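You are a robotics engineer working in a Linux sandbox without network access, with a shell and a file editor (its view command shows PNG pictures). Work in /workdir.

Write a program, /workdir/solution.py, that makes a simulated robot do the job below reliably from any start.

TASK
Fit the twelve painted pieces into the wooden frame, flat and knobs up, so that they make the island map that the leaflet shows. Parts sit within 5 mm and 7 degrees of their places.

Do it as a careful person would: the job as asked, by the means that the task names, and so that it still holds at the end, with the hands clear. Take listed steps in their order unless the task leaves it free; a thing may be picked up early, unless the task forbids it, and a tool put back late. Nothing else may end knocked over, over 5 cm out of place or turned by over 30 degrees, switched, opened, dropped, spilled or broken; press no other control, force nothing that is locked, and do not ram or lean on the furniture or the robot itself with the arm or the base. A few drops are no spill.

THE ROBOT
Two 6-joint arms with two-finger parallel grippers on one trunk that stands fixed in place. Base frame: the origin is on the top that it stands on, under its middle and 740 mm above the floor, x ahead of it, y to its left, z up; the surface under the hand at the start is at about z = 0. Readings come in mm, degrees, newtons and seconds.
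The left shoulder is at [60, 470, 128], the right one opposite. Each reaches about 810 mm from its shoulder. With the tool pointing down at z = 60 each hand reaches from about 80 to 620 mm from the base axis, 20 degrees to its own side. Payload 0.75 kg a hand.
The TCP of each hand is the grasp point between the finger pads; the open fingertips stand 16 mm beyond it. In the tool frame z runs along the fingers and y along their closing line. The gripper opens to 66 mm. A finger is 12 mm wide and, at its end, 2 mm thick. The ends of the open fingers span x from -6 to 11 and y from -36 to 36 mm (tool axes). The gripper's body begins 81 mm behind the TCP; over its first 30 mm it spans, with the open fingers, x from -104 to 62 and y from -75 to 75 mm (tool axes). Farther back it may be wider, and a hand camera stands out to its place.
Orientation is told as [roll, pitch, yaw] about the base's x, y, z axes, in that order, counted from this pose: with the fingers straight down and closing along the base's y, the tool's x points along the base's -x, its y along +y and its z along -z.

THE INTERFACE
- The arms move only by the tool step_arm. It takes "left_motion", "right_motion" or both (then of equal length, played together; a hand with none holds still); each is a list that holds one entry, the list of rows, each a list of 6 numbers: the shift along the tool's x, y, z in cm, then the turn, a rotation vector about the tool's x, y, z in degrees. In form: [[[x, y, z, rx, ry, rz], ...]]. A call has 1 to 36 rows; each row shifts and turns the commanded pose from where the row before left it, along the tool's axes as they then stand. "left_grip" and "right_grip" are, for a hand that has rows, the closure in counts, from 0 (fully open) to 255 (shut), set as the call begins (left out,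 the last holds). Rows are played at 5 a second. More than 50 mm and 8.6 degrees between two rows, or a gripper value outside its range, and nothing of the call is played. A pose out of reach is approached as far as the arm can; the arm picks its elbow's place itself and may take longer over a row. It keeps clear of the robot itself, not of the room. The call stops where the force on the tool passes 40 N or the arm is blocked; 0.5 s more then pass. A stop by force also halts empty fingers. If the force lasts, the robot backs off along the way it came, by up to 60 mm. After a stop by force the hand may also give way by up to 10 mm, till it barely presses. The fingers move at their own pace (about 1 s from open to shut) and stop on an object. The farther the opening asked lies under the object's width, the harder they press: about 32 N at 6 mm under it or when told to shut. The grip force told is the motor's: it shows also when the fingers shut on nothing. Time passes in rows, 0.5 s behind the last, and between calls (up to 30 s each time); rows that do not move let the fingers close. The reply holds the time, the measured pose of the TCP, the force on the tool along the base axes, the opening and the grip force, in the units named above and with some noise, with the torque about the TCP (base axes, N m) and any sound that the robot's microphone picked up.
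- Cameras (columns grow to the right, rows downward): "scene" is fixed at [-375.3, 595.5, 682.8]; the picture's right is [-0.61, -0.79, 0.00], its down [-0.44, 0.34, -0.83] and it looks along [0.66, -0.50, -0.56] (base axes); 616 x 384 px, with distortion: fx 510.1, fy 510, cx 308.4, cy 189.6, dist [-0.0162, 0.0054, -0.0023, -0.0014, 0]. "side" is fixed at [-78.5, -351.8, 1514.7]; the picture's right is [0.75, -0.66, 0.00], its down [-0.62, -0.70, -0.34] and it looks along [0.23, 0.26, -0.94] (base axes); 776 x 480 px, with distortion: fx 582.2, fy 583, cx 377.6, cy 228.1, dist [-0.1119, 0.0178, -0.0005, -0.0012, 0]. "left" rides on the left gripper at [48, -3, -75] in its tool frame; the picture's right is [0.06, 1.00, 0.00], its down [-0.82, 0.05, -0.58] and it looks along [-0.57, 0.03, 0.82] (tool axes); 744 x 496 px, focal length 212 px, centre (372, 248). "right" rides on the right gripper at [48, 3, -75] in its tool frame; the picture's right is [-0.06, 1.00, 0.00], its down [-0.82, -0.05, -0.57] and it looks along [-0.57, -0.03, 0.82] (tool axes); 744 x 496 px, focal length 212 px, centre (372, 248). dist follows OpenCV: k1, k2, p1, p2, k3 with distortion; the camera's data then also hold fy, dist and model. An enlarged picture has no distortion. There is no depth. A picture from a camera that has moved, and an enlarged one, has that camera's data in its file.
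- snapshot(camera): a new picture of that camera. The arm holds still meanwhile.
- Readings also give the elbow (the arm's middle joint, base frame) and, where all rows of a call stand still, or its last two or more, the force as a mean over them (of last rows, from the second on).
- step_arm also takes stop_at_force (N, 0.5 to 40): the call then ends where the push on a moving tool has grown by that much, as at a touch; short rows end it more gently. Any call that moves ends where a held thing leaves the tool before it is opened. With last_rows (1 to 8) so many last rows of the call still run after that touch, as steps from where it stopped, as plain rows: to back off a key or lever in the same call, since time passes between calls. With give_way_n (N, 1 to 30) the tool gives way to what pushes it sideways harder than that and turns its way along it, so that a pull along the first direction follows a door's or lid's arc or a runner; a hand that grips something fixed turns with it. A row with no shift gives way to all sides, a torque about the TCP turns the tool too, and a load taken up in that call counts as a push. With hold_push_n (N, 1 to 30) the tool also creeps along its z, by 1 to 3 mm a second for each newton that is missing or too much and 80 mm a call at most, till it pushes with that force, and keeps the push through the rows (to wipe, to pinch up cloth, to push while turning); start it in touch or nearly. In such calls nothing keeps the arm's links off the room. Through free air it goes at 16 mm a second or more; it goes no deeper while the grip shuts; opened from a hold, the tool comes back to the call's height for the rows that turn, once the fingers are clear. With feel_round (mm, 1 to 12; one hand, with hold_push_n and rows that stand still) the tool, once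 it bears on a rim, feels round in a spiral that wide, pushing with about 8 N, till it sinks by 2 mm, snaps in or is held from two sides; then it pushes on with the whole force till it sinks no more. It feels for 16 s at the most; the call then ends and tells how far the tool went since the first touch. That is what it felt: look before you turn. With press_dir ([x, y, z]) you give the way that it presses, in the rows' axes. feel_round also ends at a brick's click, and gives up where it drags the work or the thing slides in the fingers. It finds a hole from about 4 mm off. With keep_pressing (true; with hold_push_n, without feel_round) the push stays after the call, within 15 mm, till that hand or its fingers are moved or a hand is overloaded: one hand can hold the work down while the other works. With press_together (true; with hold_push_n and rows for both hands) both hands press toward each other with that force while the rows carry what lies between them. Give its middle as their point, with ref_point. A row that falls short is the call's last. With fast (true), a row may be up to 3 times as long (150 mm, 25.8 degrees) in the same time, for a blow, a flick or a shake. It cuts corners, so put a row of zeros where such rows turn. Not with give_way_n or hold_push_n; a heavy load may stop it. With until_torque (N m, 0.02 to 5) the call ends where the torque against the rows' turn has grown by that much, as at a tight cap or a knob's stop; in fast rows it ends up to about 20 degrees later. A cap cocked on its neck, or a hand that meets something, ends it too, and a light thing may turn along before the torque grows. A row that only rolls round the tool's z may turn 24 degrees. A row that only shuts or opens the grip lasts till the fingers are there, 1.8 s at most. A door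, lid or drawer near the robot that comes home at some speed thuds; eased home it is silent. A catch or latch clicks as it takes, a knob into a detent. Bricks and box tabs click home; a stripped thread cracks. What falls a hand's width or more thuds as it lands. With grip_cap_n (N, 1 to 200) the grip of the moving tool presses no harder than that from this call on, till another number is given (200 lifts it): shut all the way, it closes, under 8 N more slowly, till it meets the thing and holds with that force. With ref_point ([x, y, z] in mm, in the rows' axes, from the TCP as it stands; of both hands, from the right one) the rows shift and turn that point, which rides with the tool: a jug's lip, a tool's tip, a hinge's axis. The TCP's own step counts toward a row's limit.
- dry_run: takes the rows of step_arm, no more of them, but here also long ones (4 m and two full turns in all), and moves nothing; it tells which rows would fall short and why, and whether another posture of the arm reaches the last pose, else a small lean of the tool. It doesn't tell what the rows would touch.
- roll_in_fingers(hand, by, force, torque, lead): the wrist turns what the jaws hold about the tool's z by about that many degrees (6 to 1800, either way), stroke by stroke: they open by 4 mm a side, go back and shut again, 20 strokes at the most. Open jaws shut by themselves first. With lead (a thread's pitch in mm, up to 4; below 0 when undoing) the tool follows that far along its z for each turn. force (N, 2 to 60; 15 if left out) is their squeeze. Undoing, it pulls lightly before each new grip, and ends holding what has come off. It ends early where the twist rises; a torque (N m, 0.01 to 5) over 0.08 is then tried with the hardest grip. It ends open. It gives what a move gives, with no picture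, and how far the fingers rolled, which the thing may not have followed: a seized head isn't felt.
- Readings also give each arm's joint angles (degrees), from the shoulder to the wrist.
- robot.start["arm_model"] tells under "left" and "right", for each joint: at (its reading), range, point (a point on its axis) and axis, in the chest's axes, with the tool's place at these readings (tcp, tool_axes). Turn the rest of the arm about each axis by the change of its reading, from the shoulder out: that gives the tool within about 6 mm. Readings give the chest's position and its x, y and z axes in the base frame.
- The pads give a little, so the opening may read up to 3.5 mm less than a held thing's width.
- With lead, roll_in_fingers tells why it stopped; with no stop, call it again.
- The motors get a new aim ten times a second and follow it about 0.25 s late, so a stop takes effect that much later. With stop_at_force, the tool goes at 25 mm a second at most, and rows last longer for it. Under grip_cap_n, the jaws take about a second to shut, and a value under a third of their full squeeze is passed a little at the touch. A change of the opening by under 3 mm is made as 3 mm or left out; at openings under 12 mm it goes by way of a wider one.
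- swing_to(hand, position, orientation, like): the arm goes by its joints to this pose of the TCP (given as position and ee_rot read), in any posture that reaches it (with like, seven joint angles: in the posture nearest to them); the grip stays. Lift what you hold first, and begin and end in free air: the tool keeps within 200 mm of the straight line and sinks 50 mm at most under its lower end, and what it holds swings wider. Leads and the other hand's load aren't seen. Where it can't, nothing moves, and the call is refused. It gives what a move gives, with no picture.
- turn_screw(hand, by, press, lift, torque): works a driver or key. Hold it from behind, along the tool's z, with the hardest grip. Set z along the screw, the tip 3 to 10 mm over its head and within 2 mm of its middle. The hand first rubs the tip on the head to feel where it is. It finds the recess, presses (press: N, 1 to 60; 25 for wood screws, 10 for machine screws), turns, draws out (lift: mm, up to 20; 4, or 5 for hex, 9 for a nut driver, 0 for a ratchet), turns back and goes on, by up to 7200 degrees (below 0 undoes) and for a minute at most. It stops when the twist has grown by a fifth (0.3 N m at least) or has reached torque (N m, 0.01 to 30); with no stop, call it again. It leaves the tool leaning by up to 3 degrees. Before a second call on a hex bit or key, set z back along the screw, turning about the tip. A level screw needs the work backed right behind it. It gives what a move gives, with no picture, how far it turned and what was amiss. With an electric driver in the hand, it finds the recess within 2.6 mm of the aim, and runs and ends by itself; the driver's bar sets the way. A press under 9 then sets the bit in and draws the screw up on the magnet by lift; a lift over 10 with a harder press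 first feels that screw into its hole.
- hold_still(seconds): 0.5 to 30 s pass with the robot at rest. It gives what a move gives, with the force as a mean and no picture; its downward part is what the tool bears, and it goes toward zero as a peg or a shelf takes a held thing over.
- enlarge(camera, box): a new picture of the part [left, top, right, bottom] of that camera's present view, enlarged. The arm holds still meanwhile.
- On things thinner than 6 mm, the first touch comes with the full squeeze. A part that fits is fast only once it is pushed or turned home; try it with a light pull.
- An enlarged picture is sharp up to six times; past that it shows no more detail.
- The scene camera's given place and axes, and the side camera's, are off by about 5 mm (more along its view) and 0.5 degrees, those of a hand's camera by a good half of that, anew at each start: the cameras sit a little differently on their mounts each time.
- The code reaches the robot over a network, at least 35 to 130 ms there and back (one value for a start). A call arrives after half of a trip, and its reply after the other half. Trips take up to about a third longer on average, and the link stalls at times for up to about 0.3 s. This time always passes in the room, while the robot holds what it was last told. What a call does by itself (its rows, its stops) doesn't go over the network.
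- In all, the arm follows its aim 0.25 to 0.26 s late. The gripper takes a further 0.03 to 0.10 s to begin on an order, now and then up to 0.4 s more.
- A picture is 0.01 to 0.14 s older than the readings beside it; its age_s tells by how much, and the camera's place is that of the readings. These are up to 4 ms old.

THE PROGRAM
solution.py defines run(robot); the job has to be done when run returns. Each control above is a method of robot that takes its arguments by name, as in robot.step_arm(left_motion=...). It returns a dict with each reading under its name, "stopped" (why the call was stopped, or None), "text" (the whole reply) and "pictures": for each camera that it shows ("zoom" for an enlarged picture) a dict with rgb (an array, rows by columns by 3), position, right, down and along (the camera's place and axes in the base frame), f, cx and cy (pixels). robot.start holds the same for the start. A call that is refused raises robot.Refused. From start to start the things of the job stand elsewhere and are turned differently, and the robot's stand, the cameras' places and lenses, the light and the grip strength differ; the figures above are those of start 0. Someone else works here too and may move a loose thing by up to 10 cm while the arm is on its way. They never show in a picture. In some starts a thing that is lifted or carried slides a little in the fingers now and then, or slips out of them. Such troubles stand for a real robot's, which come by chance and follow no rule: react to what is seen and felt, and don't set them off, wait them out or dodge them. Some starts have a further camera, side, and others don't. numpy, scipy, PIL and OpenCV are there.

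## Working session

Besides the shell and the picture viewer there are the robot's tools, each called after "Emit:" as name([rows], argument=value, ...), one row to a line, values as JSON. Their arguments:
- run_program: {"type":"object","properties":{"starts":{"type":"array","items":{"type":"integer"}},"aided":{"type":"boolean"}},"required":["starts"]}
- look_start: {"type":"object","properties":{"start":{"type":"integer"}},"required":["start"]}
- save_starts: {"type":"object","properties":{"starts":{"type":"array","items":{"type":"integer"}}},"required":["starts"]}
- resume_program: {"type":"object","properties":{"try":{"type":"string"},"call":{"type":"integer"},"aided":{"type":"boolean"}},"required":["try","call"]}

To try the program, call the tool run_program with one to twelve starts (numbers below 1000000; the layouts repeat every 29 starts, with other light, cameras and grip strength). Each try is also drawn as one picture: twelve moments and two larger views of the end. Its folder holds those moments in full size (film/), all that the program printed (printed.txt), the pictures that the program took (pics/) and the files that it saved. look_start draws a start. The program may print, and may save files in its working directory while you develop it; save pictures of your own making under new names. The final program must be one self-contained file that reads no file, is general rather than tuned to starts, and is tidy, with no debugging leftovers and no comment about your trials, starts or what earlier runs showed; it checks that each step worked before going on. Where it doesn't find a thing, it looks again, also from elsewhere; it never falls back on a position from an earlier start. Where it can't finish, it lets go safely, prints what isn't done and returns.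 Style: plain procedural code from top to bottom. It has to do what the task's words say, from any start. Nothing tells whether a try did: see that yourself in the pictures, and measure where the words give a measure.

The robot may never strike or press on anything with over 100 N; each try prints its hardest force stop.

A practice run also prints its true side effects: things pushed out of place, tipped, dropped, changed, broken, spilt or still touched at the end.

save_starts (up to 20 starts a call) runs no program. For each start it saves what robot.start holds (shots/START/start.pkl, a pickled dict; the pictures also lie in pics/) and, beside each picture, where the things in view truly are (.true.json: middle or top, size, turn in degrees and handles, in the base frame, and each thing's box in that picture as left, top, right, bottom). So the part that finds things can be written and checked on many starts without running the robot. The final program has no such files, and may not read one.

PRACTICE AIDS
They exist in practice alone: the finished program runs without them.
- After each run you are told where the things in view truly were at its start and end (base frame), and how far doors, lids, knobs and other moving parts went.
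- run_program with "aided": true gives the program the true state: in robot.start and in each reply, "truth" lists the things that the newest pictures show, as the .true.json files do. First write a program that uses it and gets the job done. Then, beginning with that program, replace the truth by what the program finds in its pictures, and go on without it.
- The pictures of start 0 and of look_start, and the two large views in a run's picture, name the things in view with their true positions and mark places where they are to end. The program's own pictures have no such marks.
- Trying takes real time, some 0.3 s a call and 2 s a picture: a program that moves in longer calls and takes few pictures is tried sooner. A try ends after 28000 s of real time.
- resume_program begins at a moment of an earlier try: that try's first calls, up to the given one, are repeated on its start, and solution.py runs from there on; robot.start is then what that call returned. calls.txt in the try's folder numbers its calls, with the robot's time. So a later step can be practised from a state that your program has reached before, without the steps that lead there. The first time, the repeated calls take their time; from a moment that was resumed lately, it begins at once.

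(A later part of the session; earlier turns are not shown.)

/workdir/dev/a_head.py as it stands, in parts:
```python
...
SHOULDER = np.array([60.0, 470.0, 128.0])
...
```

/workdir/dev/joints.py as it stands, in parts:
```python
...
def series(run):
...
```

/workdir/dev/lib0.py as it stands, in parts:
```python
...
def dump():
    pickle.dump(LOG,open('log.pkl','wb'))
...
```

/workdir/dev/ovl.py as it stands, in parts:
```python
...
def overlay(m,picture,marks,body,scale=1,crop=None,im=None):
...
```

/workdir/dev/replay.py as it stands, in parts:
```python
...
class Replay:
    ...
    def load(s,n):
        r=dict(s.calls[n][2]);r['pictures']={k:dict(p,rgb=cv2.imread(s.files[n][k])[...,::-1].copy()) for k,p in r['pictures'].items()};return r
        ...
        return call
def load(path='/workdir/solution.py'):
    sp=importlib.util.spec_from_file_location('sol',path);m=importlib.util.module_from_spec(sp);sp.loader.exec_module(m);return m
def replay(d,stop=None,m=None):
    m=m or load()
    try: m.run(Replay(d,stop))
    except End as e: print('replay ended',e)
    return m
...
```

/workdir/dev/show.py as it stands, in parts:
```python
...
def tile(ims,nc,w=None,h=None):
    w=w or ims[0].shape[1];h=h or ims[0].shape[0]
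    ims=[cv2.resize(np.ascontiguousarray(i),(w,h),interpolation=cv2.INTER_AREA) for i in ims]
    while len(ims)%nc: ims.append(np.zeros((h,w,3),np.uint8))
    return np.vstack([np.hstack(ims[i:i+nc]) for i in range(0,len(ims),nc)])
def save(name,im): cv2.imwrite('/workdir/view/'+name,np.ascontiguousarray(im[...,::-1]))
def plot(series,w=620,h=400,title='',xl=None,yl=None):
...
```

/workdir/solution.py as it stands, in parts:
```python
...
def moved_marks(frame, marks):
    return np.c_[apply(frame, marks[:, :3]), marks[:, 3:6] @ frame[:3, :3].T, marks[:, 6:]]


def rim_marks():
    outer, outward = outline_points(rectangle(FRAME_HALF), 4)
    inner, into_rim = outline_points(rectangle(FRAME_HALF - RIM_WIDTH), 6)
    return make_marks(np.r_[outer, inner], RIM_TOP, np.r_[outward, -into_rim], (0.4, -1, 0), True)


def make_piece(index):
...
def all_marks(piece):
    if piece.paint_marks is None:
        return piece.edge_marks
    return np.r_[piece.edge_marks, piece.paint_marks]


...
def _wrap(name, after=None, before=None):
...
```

```bash
cd /workdir && grep -vE "cands|\] [0-9]+ \[|fit_loose|seats" runs/015_start6/verbose.txt | awk '/=== plan 5/{f=1} f' | cut -c1-250 | grep -vE "hold|entry" | head -50; grep -E "lies_home|dipped|CAUGHT" runs/015_start5/verbose.txt | head -3;  grep -vE "cands|\] [0-9]+ \[|fit_loose|seats" runs/015_start5/verbose.txt | awk '/=== plan 0/{f=1} f' | cut -c1-170 | grep -vE "hold|fit_p|tray \[2" | head -18
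```

```text
[446 214s] === plan 5 left (156, 24) None
[448 215s] TEXT ["left hand out of reach, approached as far as the arm can: row 7 (row 7: the arm would meet the robot's body; short by 4.0 mm and 1.0 degrees)", "left joints allow a turn about the tool's z of: [0.0, -70.0]"]
[451 216s]   fit_piece 5 (array([193.72, 492.33,   0.51, 166.08,   0.15]), 162, 0.94)
[451 216s] paint marks 385 173
[452 217s] TEXT ["left hand out of reach, approached as far as the arm can: row 1 (row 1: the arm would meet the robot's body; short by 20.0 mm and 1.0 degrees)", "left joints allow a turn about the tool's z of: [150.0, -200.0]"]
[477 221s] settle False 25 1.0 [ 32.06  -4.93   0.    -3.47 -19.76  -0.75] 39.07
[477 221s] pick TROUBLE the left hand does not get to piece 2 of row 2
[482 224s] match_frame 0.84 [357.  -9.   0. -90.   0.]
[482 224s] sight_frame (array([355.43,  -9.96,  -0.27, -89.74,   0.12]), 1346, 0.85) [0.21 0.11 0.39 0.25 0.13 0.07]
[483 224s] TEXT ['left hand out of reach, approached as far as the arm can: row 2 (row 2: joint 5 at its end (1 is at the shoulder); short by 3.0 mm and 1.0 degrees)', "left joints allow a turn about the tool's z of: [150.0, -200.0]"]
[486 225s] see_tray TROUBLE the frame is not where it was
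[486 225s] inspect TROUBLE the frame is not where it was
[487 226s] TEXT ['left hand out of reach, approached as far as the arm can: row 1 (row 1: joint 5 at its end (1 is at the shoulder); short by 20.0 mm and 6.0 degrees)', "left joints allow a turn about the tool's z of: [150.0, -200.0]"]
[490 227s] match_frame 0.88 [357.  -9.   0. -90.   0.]
[490 227s] sight_frame (array([356.12, -10.47,   0.71, -89.83,   0.11]), 1371, 0.84) [0.2  0.1  0.39 0.27 0.14 0.07]
[491 228s] TEXT ['left hand out of reach, approached as far as the arm can: row 1 (row 1: joint 5 at its end (1 is at the shoulder); short by 25.0 mm and 6.0 degrees)', "left joints allow a turn about the tool's z of: [150.0, -200.0]"]
[494 229s] tray [356.01  -9.89   0.68 -90.1    0.53]
[494 229s]   fit_piece 1 (array([404.16,  22.54,  16.96, -89.84,   0.2 ]), 569, 0.94)
[494 229s] lies_home 1 True [-0.32 -0.39  0.77  0.26  0.74] packed [-0.84  0.36]
[497 231s] tray [356.16  -9.78   0.57 -89.77   0.5 ]
[497 231s]   fit_piece 4 (array([356.62,  75.32,  17.84, -89.91,   0.13]), 391, 0.97)
[497 231s] lies_home 4 True [-0.77 -0.74  0.85 -0.15  0.39] packed [-0.26  0.88]
[498 231s] TEXT ['left hand out of reach, approached as far as the arm can: row 1 (row 1: joint 5 at its end (1 is at the shoulder); short by 25.0 mm and 7.0 degrees)', "left joints allow a turn about the tool's z of: [140.0, -200.0]"]
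[502 233s] tray [355.17  -8.85   0.1  -90.22   0.17]
[502 233s]   fit_piece 2 (array([416.18, -28.36,  16.06, -89.79,   0.31]), 326, 0.99)
[502 233s] lies_home 2 True [-1.47  1.13 -0.22  0.43  0.44] packed [-1.42  0.23]
[505 235s] tray [355.18  -9.08   0.14 -89.89   0.07]
[505 235s]   fit_piece 3 (array([408.39, -87.21,  15.81, -89.82,   0.22]), 408, 0.98)
[505 235s] lies_home 3 True [-2.17  0.77 -0.24  0.07  0.26] packed [-2.07  0.32]
[507 236s] TEXT ['left hand out of reach, approached as far as the arm can: row 1 (row 1: joint 5 at its end (1 is at the shoulder); short by 11.0 mm and 2.0 degrees)', "left joints allow a turn about the tool's z of: [140.0, -200.0]"]
[512 240s]   fit_piece 0 (array([412.12,  71.84,  17.67, -89.77,   0.14]), 252, 0.95)
[513 240s] TEXT ['left hand out of reach, approached as far as the arm can: row 1 (row 1: joint 5 at its end (1 is at the shoulder); short by 17.0 mm and 7.0 degrees)', "left joints allow a turn about the tool's z of: [140.0, -200.0]"]
[516 241s] TEXT ['left hand out of reach, approached as far as the arm can: row 1 (row 1: joint 5 at its end (1 is at the shoulder); short by 42.0 mm and 5.0 degrees)', "left joints allow a turn about the tool's z of: [140.0, -200.0]"]
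[519 243s] TEXT ['left hand out of reach, approached as far as the arm can: row 1 (row 1: joint 5 at its end (1 is at the shoulder); short by 19.0 mm and 7.0 degrees)', "left joints allow a turn about the tool's z of: [140.0, -200.0]"]
[522 244s] TEXT ['left hand out of reach, approached as far as the arm can: row 1 (row 1: joint 5 at its end (1 is at the shoulder); short by 26.0 mm and 7.0 degrees)', "left joints allow a turn about the tool's z of: [140.0, -200.0]"]
[525 246s] TEXT ['left hand out of reach, approached as far as the arm can: row 1 (row 1: joint 5 at its end (1 is at the shoulder); short by 19.0 mm and 6.0 degrees)', "left joints allow a turn about the tool's z of: [140.0, -200.0]"]
[528 247s] TEXT ['left hand out of reach, approached as far as the arm can: row 3 (row 3: joint 5 at its end (1 is at the shoulder); short by 25.0 mm and 8.0 degrees)', "left joints allow a turn about the tool's z of: [130.0, -210.0]"]
[531 249s] TEXT ['left hand out of reach, approached as far as the arm can: row 3 (row 3: joint 5 at its end (1 is at the shoulder); short by 10.0 mm and 3.0 degrees)', "left joints allow a turn about the tool's z of: [100.0, -240.0]"]
[534 250s] TEXT ['left hand out of reach, approached as far as the arm can: row 1 (row 1: joint 5 at its end (1 is at the shoulder); short by 26.0 mm and 7.0 degrees)', "left joints allow a turn about the tool's z of: [100.0, -240.0]"]
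[538 252s] TEXT ['left hand out of reach, approached as far as the arm can: row 1 (row 1: joint 5 at its end (1 is at the shoulder); short by 21.0 mm and 7.0 degrees)', "left joints allow a turn about the tool's z of: [100.0, -240.0]"]
[542 254s] TEXT ['left hand out of reach, approached as far as the arm can: row 1 (row 1: joint 5 at its end (1 is at the shoulder); short by 19.0 mm and 6.0 degrees)', "left joints allow a turn about the tool's z of: [100.0, -240.0]"]
[546 255s] TEXT ['left hand out of reach, approached as far as the arm can: row 1 (row 1: joint 5 at its end (1 is at the shoulder); short by 19.0 mm and 7.0 degrees)', "left joints allow a turn about the tool's z of: [100.0, -240.0]"]
[550 257s] TEXT ['left hand out of reach, approached as far as the arm can: row 1 (row 1: joint 5 at its end (1 is at the shoulder); short by 20.0 mm and 7.0 degrees)', "left joints allow a turn about the tool's z of: [100.0, -250.0]"]
[554 259s] TEXT ['left hand out of reach, approached as far as the arm can: row 1 (row 1: joint 5 at its end (1 is at the shoulder); short by 20.0 mm and 7.0 degrees)', "left joints allow a turn about the tool's z of: [90.0, -250.0]"]
[558 260s] TEXT ['left hand out of reach, approached as far as the arm can: row 1 (row 1: joint 5 at its end (1 is at the shoulder); short by 20.0 mm and 7.0 degrees)', "left joints allow a turn about the tool's z of: [90.0, -250.0]"]
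[562 262s] TEXT ['left hand out of reach, approached as far as the arm can: row 1 (row 1: joint 5 at its end (1 is at the shoulder); short by 20.0 mm and 7.0 degrees)', "left joints allow a turn about the tool's z of: [90.0, -250.0]"]
[566 264s] TEXT ['left hand out of reach, approached as far as the arm can: row 1 (row 1: joint 5 at its end (1 is at the shoulder); short by 19.0 mm and 7.0 degrees)', "left joints allow a turn about the tool's z of: [90.0, -250.0]"]
[570 266s] TEXT ['left hand out of reach, approached as far as the arm can: row 1 (row 1: joint 5 at its end (1 is at the shoulder); short by 19.0 mm and 7.0 degrees)', "left joints allow a turn about the tool's z of: [90.0, -250.0]"]
[574 268s] TEXT ['left hand out of reach, approached as far as the arm can: row 1 (row 1: joint 5 at its end (1 is at the shoulder); short by 19.0 mm and 7.0 degrees)', "left joints allow a turn about the tool's z of: [90.0, -250.0]"]
[578 270s] TEXT ['left hand out of reach, approached as far as the arm can: row 1 (row 1: joint 5 at its end (1 is at the shoulder); short by 19.0 mm and 7.0 degrees)', "left joints allow a turn about the tool's z of: [90.0, -260.0]"]
[183 97s] dipped 21
[194 101s] lies_home 0 True [ 0.62 -3.74  0.15  0.35  0.76] packed [-0.28  0.27]
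[207 108s] lies_home 0 True [ 0.73 -4.12  0.52  0.21  0.15] packed [-0.28  0.27]
[144 81s] === plan 0 right (168, -12) None
[149 83s] paint marks 92 162
[151 84s] settle True 1 1.0 [-0.25 -0.25 -0.   -0.05 -0.12 -0.17] -2.03
[152 84s] sink 1 -4.34 [-0.1, 0.0, 1.8]
[161 89s] piece in tray [ 0.95 -2.15 33.05  0.01  1.18]
[161 89s] entry [ 1.6 -1.6  0.   0.   0. ] 2.52
[165 91s] piece in tray [ 5.67 -2.37  6.67 -0.13  1.5 ]
[165 91s] entry [ 1.6 -1.6  0.   0.   0. ] 2.52
[176 94s] settle True 11 0.8 [ 0.26  0.74  0.    0.04  0.05 -0.1 ] -2.05
[179 95s] piece in tray [ 1.31 -1.83 10.87  0.19  0.52]
[179 95s] entry [ 1.6 -1.6  0.   0.   0. ] 2.52
[180 95s] sink 1 -3.42 [-4.9, -10.5, 6.5]
[183 97s] piece in tray [ 2.57 -2.59  0.2  -0.21  0.35]
[183 97s] dipped 21
[188 98s] settle False 5 0.35 [ 0.68 -0.33  0.   -0.38  0.55 -0.27] -0.05
[188 98s] sink 0 0.65 [3.5, 8.8, 7.4]
[194 101s] lies_home 0 True [ 0.62 -3.74  0.15  0.35  0.76] packed [-0.28  0.27]
[194 101s] === plan 1 left (120, 0) None
```

View /workdir/runs/015_start6/film.png

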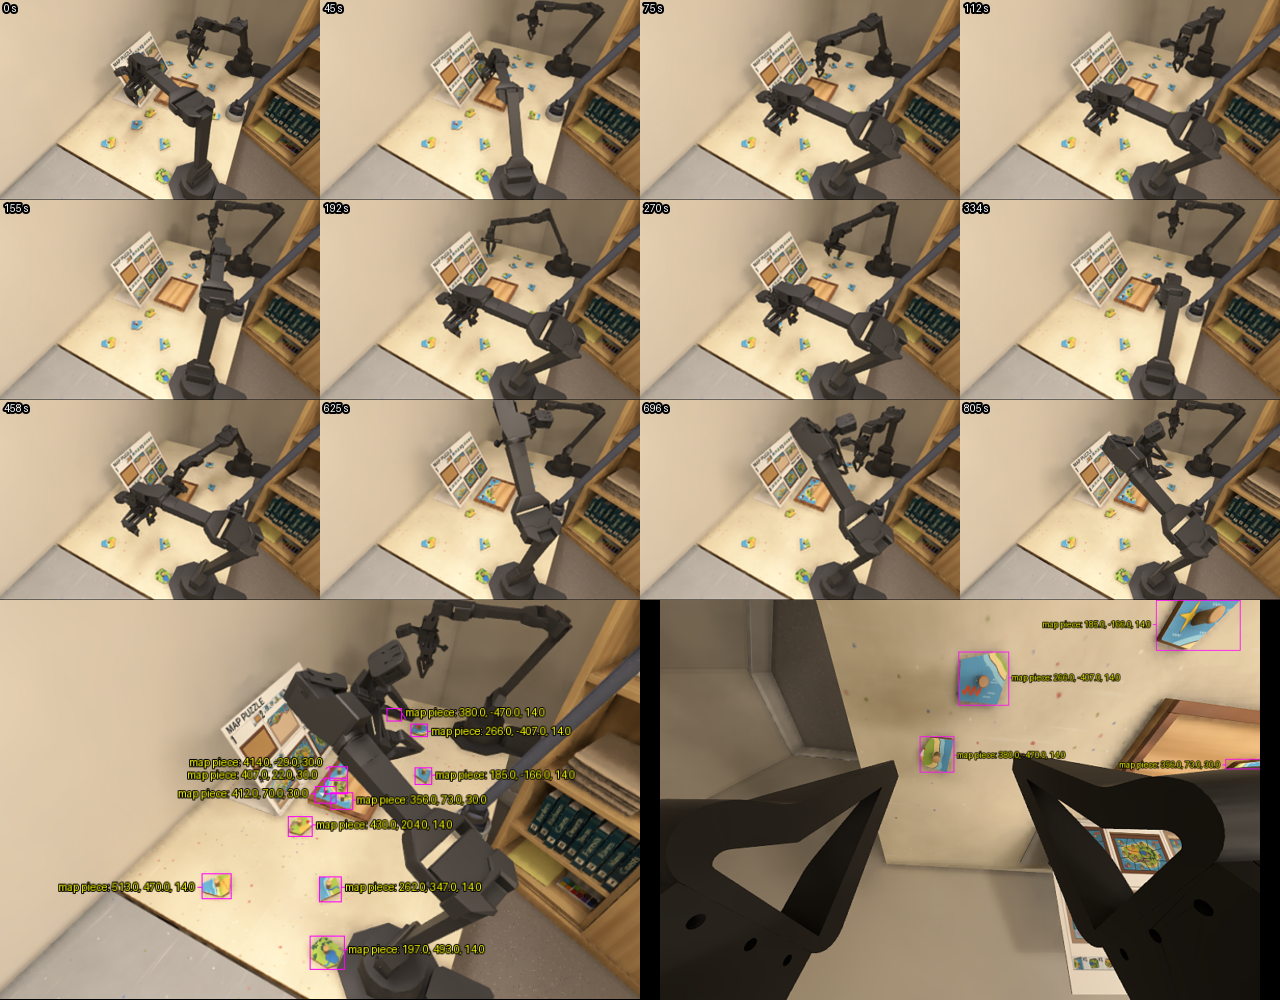

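```bash
cd /workdir && cat > /tmp/j2.py <<'E'
import sys;sys.path.insert(0,'/workdir/dev')
from joints import *
from show import *
D={}
for run in ['014_start0']+[f'015_start{i}' for i in range(1,7)]:
    S=series('runs/'+run)
    if run.endswith('6'): S=[s for s in S if s.n<446]
    if run.endswith('5'): S=[s for s in S if s.n<258]
    for s in S: s.arm=None
    D[run]=S
pickle.dump(D,open('/tmp/J.pkl','wb'))
ims=[]
for run in ('014_start0','015_start3','015_start5'):
  for j in (1,2):
    ser=[]
    for side in('left','right'):
      for way in(-1,1):
        X=[];Y=[]
        for s in D[run]:
            if s.side==side and (s.c-s.cp)[j]*way>0.3 and (s.q-s.q0)[j]*way>0.3 and s.z>52:
                X.append(norm(s.tool[:2,3]-SHOULDER[:2]*(1,1 if side=='left' else -1)));Y.append((s.c-s.q)[j])
        ser.append((X,Y,0))
    ims.append(plot(ser,740,330,f'{run} joint {j}: red/green left down/up, blue/orange right',(130,620),(-2,3)))
save('a.png',tile(ims,2))
E
python3 /tmp/j2.py
```

```text
(no output)
```

View /workdir/view/a.png

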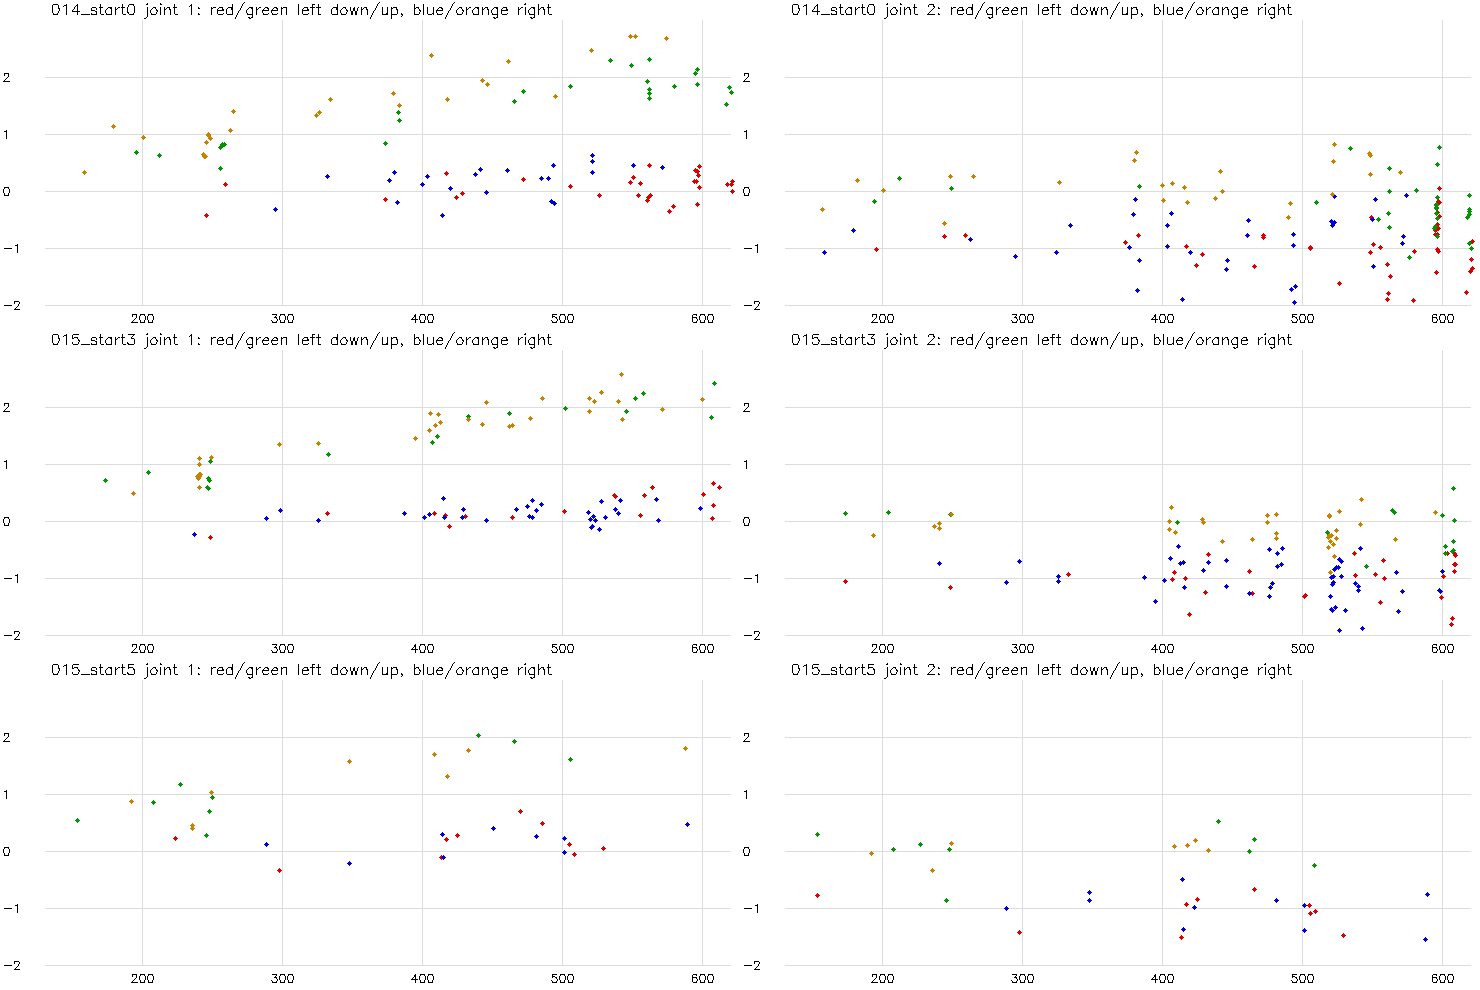

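```bash
cd /workdir && cat > dev/stats.py <<'E'
import sys,re,glob
def nums(s): return [float(x) for x in re.findall(r'-?\d+\.?\d*',s)]
for d in sys.argv[1:]:
    L=open(d+'/verbose.txt').read().split('\n');out=[];room=None;cur='';fresh=False
    for l in L:
        t=l.split('] ',1)[-1]
        if t.startswith('=== plan'):
            if cur: out.append(cur)
            w=t.split();cur=f"{w[2]}{w[3][0].upper()}{'' if t.endswith('None') else '>'}";fresh=True
        elif t.startswith('entry'): room=nums(t)[-1]
        elif t.startswith('dipped'): cur+=f' {room:.1f}/{t.split()[1]}'
        elif t.startswith('CAUGHT'): cur+=f' {room:.1f}X'
        elif t.startswith('lies_home') and fresh:
            v=nums(t);fresh=False;cur+=f" ({v[1]-v[6]:+.1f},{v[2]-v[7]:+.1f})"+('' if 'True' in t else f' NOTFLAT z{v[3]} t{v[5]}')
        elif 'TROUBLE' in t and t.split()[0] in('pick','fit_in','put_down','review'): cur+=' !'+t.split('TROUBLE')[1]
    print(d,' | '.join(out+[cur]),L[-2])
E
python3 dev/stats.py runs/014_start0 runs/015_start[2346]; grep -vE "cands|\] [0-9]+ \[|fit_loose|seats" runs/015_start2/verbose.txt | awk '/=== plan 4/{f=1} f' | cut -c1-150 | grep -vE "hold|fit_p" | head -32
```

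```text
runs/014_start0 0R 2.5/12 (-0.7,+0.5) | 1L 2.5/17 (-0.4,-1.1) | 2R 2.5/16 (-0.5,+0.8) | 3L> | 3R 2.3/12 (+0.3,+0.8) | 4R 1.9/25 (+0.2,-1.2) | 5L 2.5/47 (+0.2,+0.3) | 6L 1.3/39 (+0.7,-1.1) | 7R 2.3/14 (-0.2,-0.1) | 8R 0.7/30 (+0.2,-0.1) | 9L 1.7/12 (-0.1,-0.8) | 10L 0.1/64 (+0.1,+0.1) | 11R 0.9/22 (+2.6,-0.4) [894 390s] end sim time 812.9
runs/015_start2 0R 2.5/16 (+0.8,+0.3) | 1L 2.5/23 (+1.4,-1.4) | 2R 2.5/14 (+1.6,-0.2) | 3L 1.5/109 (-0.3,-0.6) | 4R> | 4L 2.4/13 (+1.8,-3.0) NOTFLAT z2.88 t2.3 | 3R 2.0/16 (+2.0,-0.8) | 4L 2.3/13 (-0.3,-1.8) | 5L 2.6/16 (+0.3,-1.1) | 6L 1.7/21 (+0.5,-0.8) | 7R 2.3/18 (+0.6,-0.8) | 8R 0.7/26 (-0.2,+0.0) | 9L 1.3/15 (+1.0,-0.5) | 10L -1.1X -0.6/115 (+0.6,+0.5) | 11R 1.1/20 (+2.4,-2.5) [1262 647s] end sim time 1086.2
runs/015_start3 0R 2.5/16 (+1.1,-0.6) | 1L 2.5/21 (+0.9,+0.0) | 2R 2.5/27 (+0.3,+0.7) | 3L> | 3R 1.9/16 (+0.1,+0.3) | 4R 2.5/17 (+0.6,-0.9) | 5L> | 5R 2.6/42 (+0.6,+0.1) | 6R 1.3/19 (+0.3,-0.5) | 7R 2.5/13 (-0.4,-0.8) | 8R 0.9/20 (+0.0,+0.4) | 9L 1.9/18 (+0.2,+0.6) | 10L -0.9/35 (-0.5,-2.9) | 11R 0.7/55 (+0.1,-0.6) [911 474s] end sim time 875.0
runs/015_start4 0R 2.5/24 (-0.3,-0.1) | 1L 2.5/13 (+0.7,-0.7) | 2R 2.5/24 (+0.2,+0.5) | 3L> | 3R 1.9/17 (+1.8,+1.3) | 4R 2.0/13 (+0.6,-3.4) | 5L 2.5/17 (+1.4,-2.1) | 6L 2.2/13 (+0.9,-1.1) | 7R 2.1/16 (+0.7,-0.8) | 8R 0.4/157 (+0.9,-0.4) | 9L 0.9/30 (+1.3,-1.1) | 10L -0.2/38 (-0.4,-0.1) NOTFLAT z-2.24 t0.86 | 10R 0.9/15 (+0.2,-0.0) | 11R 0.5/22 (-0.5,-1.1) [1043 536s] end sim time 919.2
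runs/015_start6 0R 2.5/15 (-0.1,+0.4) | 1L 2.5/12 (+0.8,-0.9) | 2R 2.5/13 (+1.8,+0.8) | 3L> | 3R ! piece 4 of row 1 is not where it was (+1.2,+0.7) | 3R 1.3/13 (-0.3,+1.0) | 4R 2.3/15 (-0.1,-1.7) | 5L ! the left hand does not get to piece 2 of row 2 (+0.5,-0.8) | 0L ! piece 1 of row 1 is not where it was (+0.1,+0.8) | 0L ! piece 1 of row 1 is not where it was [838 400s] end sim time 804.7
[432 184s] === plan 4 right (-168, 0) [130.   0.   0. 150.   0.]
[437 187s] paint marks 238 167
[440 188s] settle True 2 1.0 [-0.21  0.38  0.   -0.01 -0.17 -0.02] 0.48
[442 188s] sink 2 0.27 [-2.3, 0.9, 1.0]
[454 193s] settle True 2 1.5 [ 0.08 -0.15  0.   -0.54  0.35 -0.51] -0.93
[457 194s] sink 3 0.71 [-0.9, -6.4, 7.2]
[460 196s] === plan 4 left (168, 0) None
[470 199s] settle True 4 1.0 [-0.05 -0.87  0.    0.17 -0.21 -0.35] -0.6
[471 199s] sink 1 -2.55 [-0.7, 7.3, 0.9]
[480 203s] tray [309.    -7.03  -0.05 -90.41   0.06]
[480 203s] piece in tray [-1.07  2.43 43.27 -0.94  0.31]
[480 204s] entry [ 1.6 -5.   0.   0.   0. ] 2.43
[484 205s] tray [308.99  -7.5    0.07 -90.3    0.23]
[484 205s] piece in tray [ 1.34 -5.88 13.39 -0.1   0.23]
[484 205s] entry [ 1.6 -5.   0.   0.   0. ] 2.42
[487 206s] settle True 3 0.8 [ 0.68  0.4   0.   -0.63 -0.59  0.09] 0.18
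[490 207s] tray [309.2   -7.7    0.14 -90.17   0.21]
[490 207s] piece in tray [ 3.04 -4.92 13.75 -0.25  0.28]
[490 208s] entry [ 1.6 -5.   0.   0.   0. ] 2.42
[491 208s] sink 1 -1.9 [-1.3, 1.7, 2.0]
[494 209s] tray [309.15  -7.18  -0.21 -90.15   0.21]
[494 209s] piece in tray [ 1.91 -6.82  1.44 -0.01  1.55]
[494 209s] dipped 13
[499 211s] settle False 5 0.35 [ 1.95  1.73  0.    1.23 -0.25  0.13] -0.94
[500 211s] sink 1 0.76 [-2.4, 2.0, 6.5]
[506 213s] tray [310.29  -8.09   0.1  -90.18   2.01]
[506 213s] lies_home 4 False [ 1.56 -2.16  2.88  0.03  2.3 ] packed [-0.26  0.88]
[510 216s] match_frame 0.76 [309.  -9.   0. -90.   0.]
[510 216s] sight_frame (array([310.11,  -9.44,  -0.38, -90.05,   0.11]), 1491, 0.91) [0.17 0.08 0.28 0.22 0.1  0.06]
[514 218s] tray [310.41  -7.56  -0.21 -89.81   0.91]
[514 218s] lies_home 0 True [ 1.69  0.17  1.32 -0.28  1.01] packed [-0.28  0.27]
[517 219s] tray [309.47  -7.31   1.47 -89.9    0.64]
```

```bash
cd /workdir && cat > dev/trays.py <<'E'
import sys,copy;sys.path.insert(0,'/workdir/dev')
from ovl import *
run=sys.argv[1];m=load(run+'/solution.py');rec=[]
def before(job,pics):
    rec.append(dict(n=m._N[0],pics=[dict(vars(p),raw=p.raw,rgb=None,mask=np.isnan(p.rgb[...,0]),tint=np.nanmedian(p.raw/p.rgb,axis=(0,1))) for p in pics],frame=job.frame,seats=[p.seat for p in job.pieces],paint=[p.paint_marks for p in job.pieces]))
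def after(r,n,job,pics): rec[-1]['tray']=r
m._wrap('see_tray',after,before)
replay(run,int(sys.argv[2]) if len(sys.argv)>2 else None,m)
pickle.dump(rec,open('/tmp/tray_'+os.path.basename(run)+'.pkl','wb'));print(len(rec))
E
(python3 dev/trays.py runs/015_start2 520 & python3 dev/trays.py runs/015_start5 360; wait)
cat > /tmp/t1.py <<'E'
import sys,copy;sys.path.insert(0,'/workdir/dev')
from ovl import *
m=load();globals().update({k:v for k,v in vars(m).items() if not k.startswith('_') and k not in('run',)})
P=[make_piece(i) for i in range(12)];ims=[]
def pics_of(r):
    out=[]
    for p in r['pics']:
        q=SimpleNamespace(**p);q.rgb=(q.raw/q.tint).astype(np.float32);q.rgb[q.mask]=np.nan;out.append(q)
    return out
for f,n in (('015_start2',506),('015_start5',255),('015_start5',296)):
    r=[r for r in pickle.load(open(f'/tmp/tray_{f}.pkl','rb')) if r['n']==n][0]
    for p,pm in zip(P,r['paint']): p.paint_marks=pm
    marks=np.vstack([rim_marks()]+[moved_marks(s,all_marks(p)) for p,s in zip(P,r['seats']) if s is not None])
    for pic in pics_of(r): ims.append(overlay(m,pic,marks,r['tray']))
save('a.png',tile(ims,2))
E
python3 /tmp/t1.py
```

```text
Trouble: piece 2 of row 1 is not where it was.
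Trouble: the right hand does not get to piece 3 of row 1.
replay ended 361 step_arm
17
Trouble: piece 1 of row 2 does not lie flat at its place.
replay ended 521 snapshot
32/workdir/dev/trays.py:5: RuntimeWarning: invalid value encountered in divide
  rec.append(dict(n=m._N[0],pics=[dict(vars(p),raw=p.raw,rgb=None,mask=np.isnan(p.rgb[...,0]),tint=np.nanmedian(p.raw/p.rgb,axis=(0,1))) for p in pics],frame=job.frame,seats=[p.seat for p in job.pieces],paint=[p.paint_marks for p in job.pieces]))
/workdir/dev/trays.py:5: RuntimeWarning: invalid value encountered in divide
  rec.append(dict(n=m._N[0],pics=[dict(vars(p),raw=p.raw,rgb=None,mask=np.isnan(p.rgb[...,0]),tint=np.nanmedian(p.raw/p.rgb,axis=(0,1))) for p in pics],frame=job.frame,seats=[p.seat for p in job.pieces],paint=[p.paint_marks for p in job.pieces]))
```

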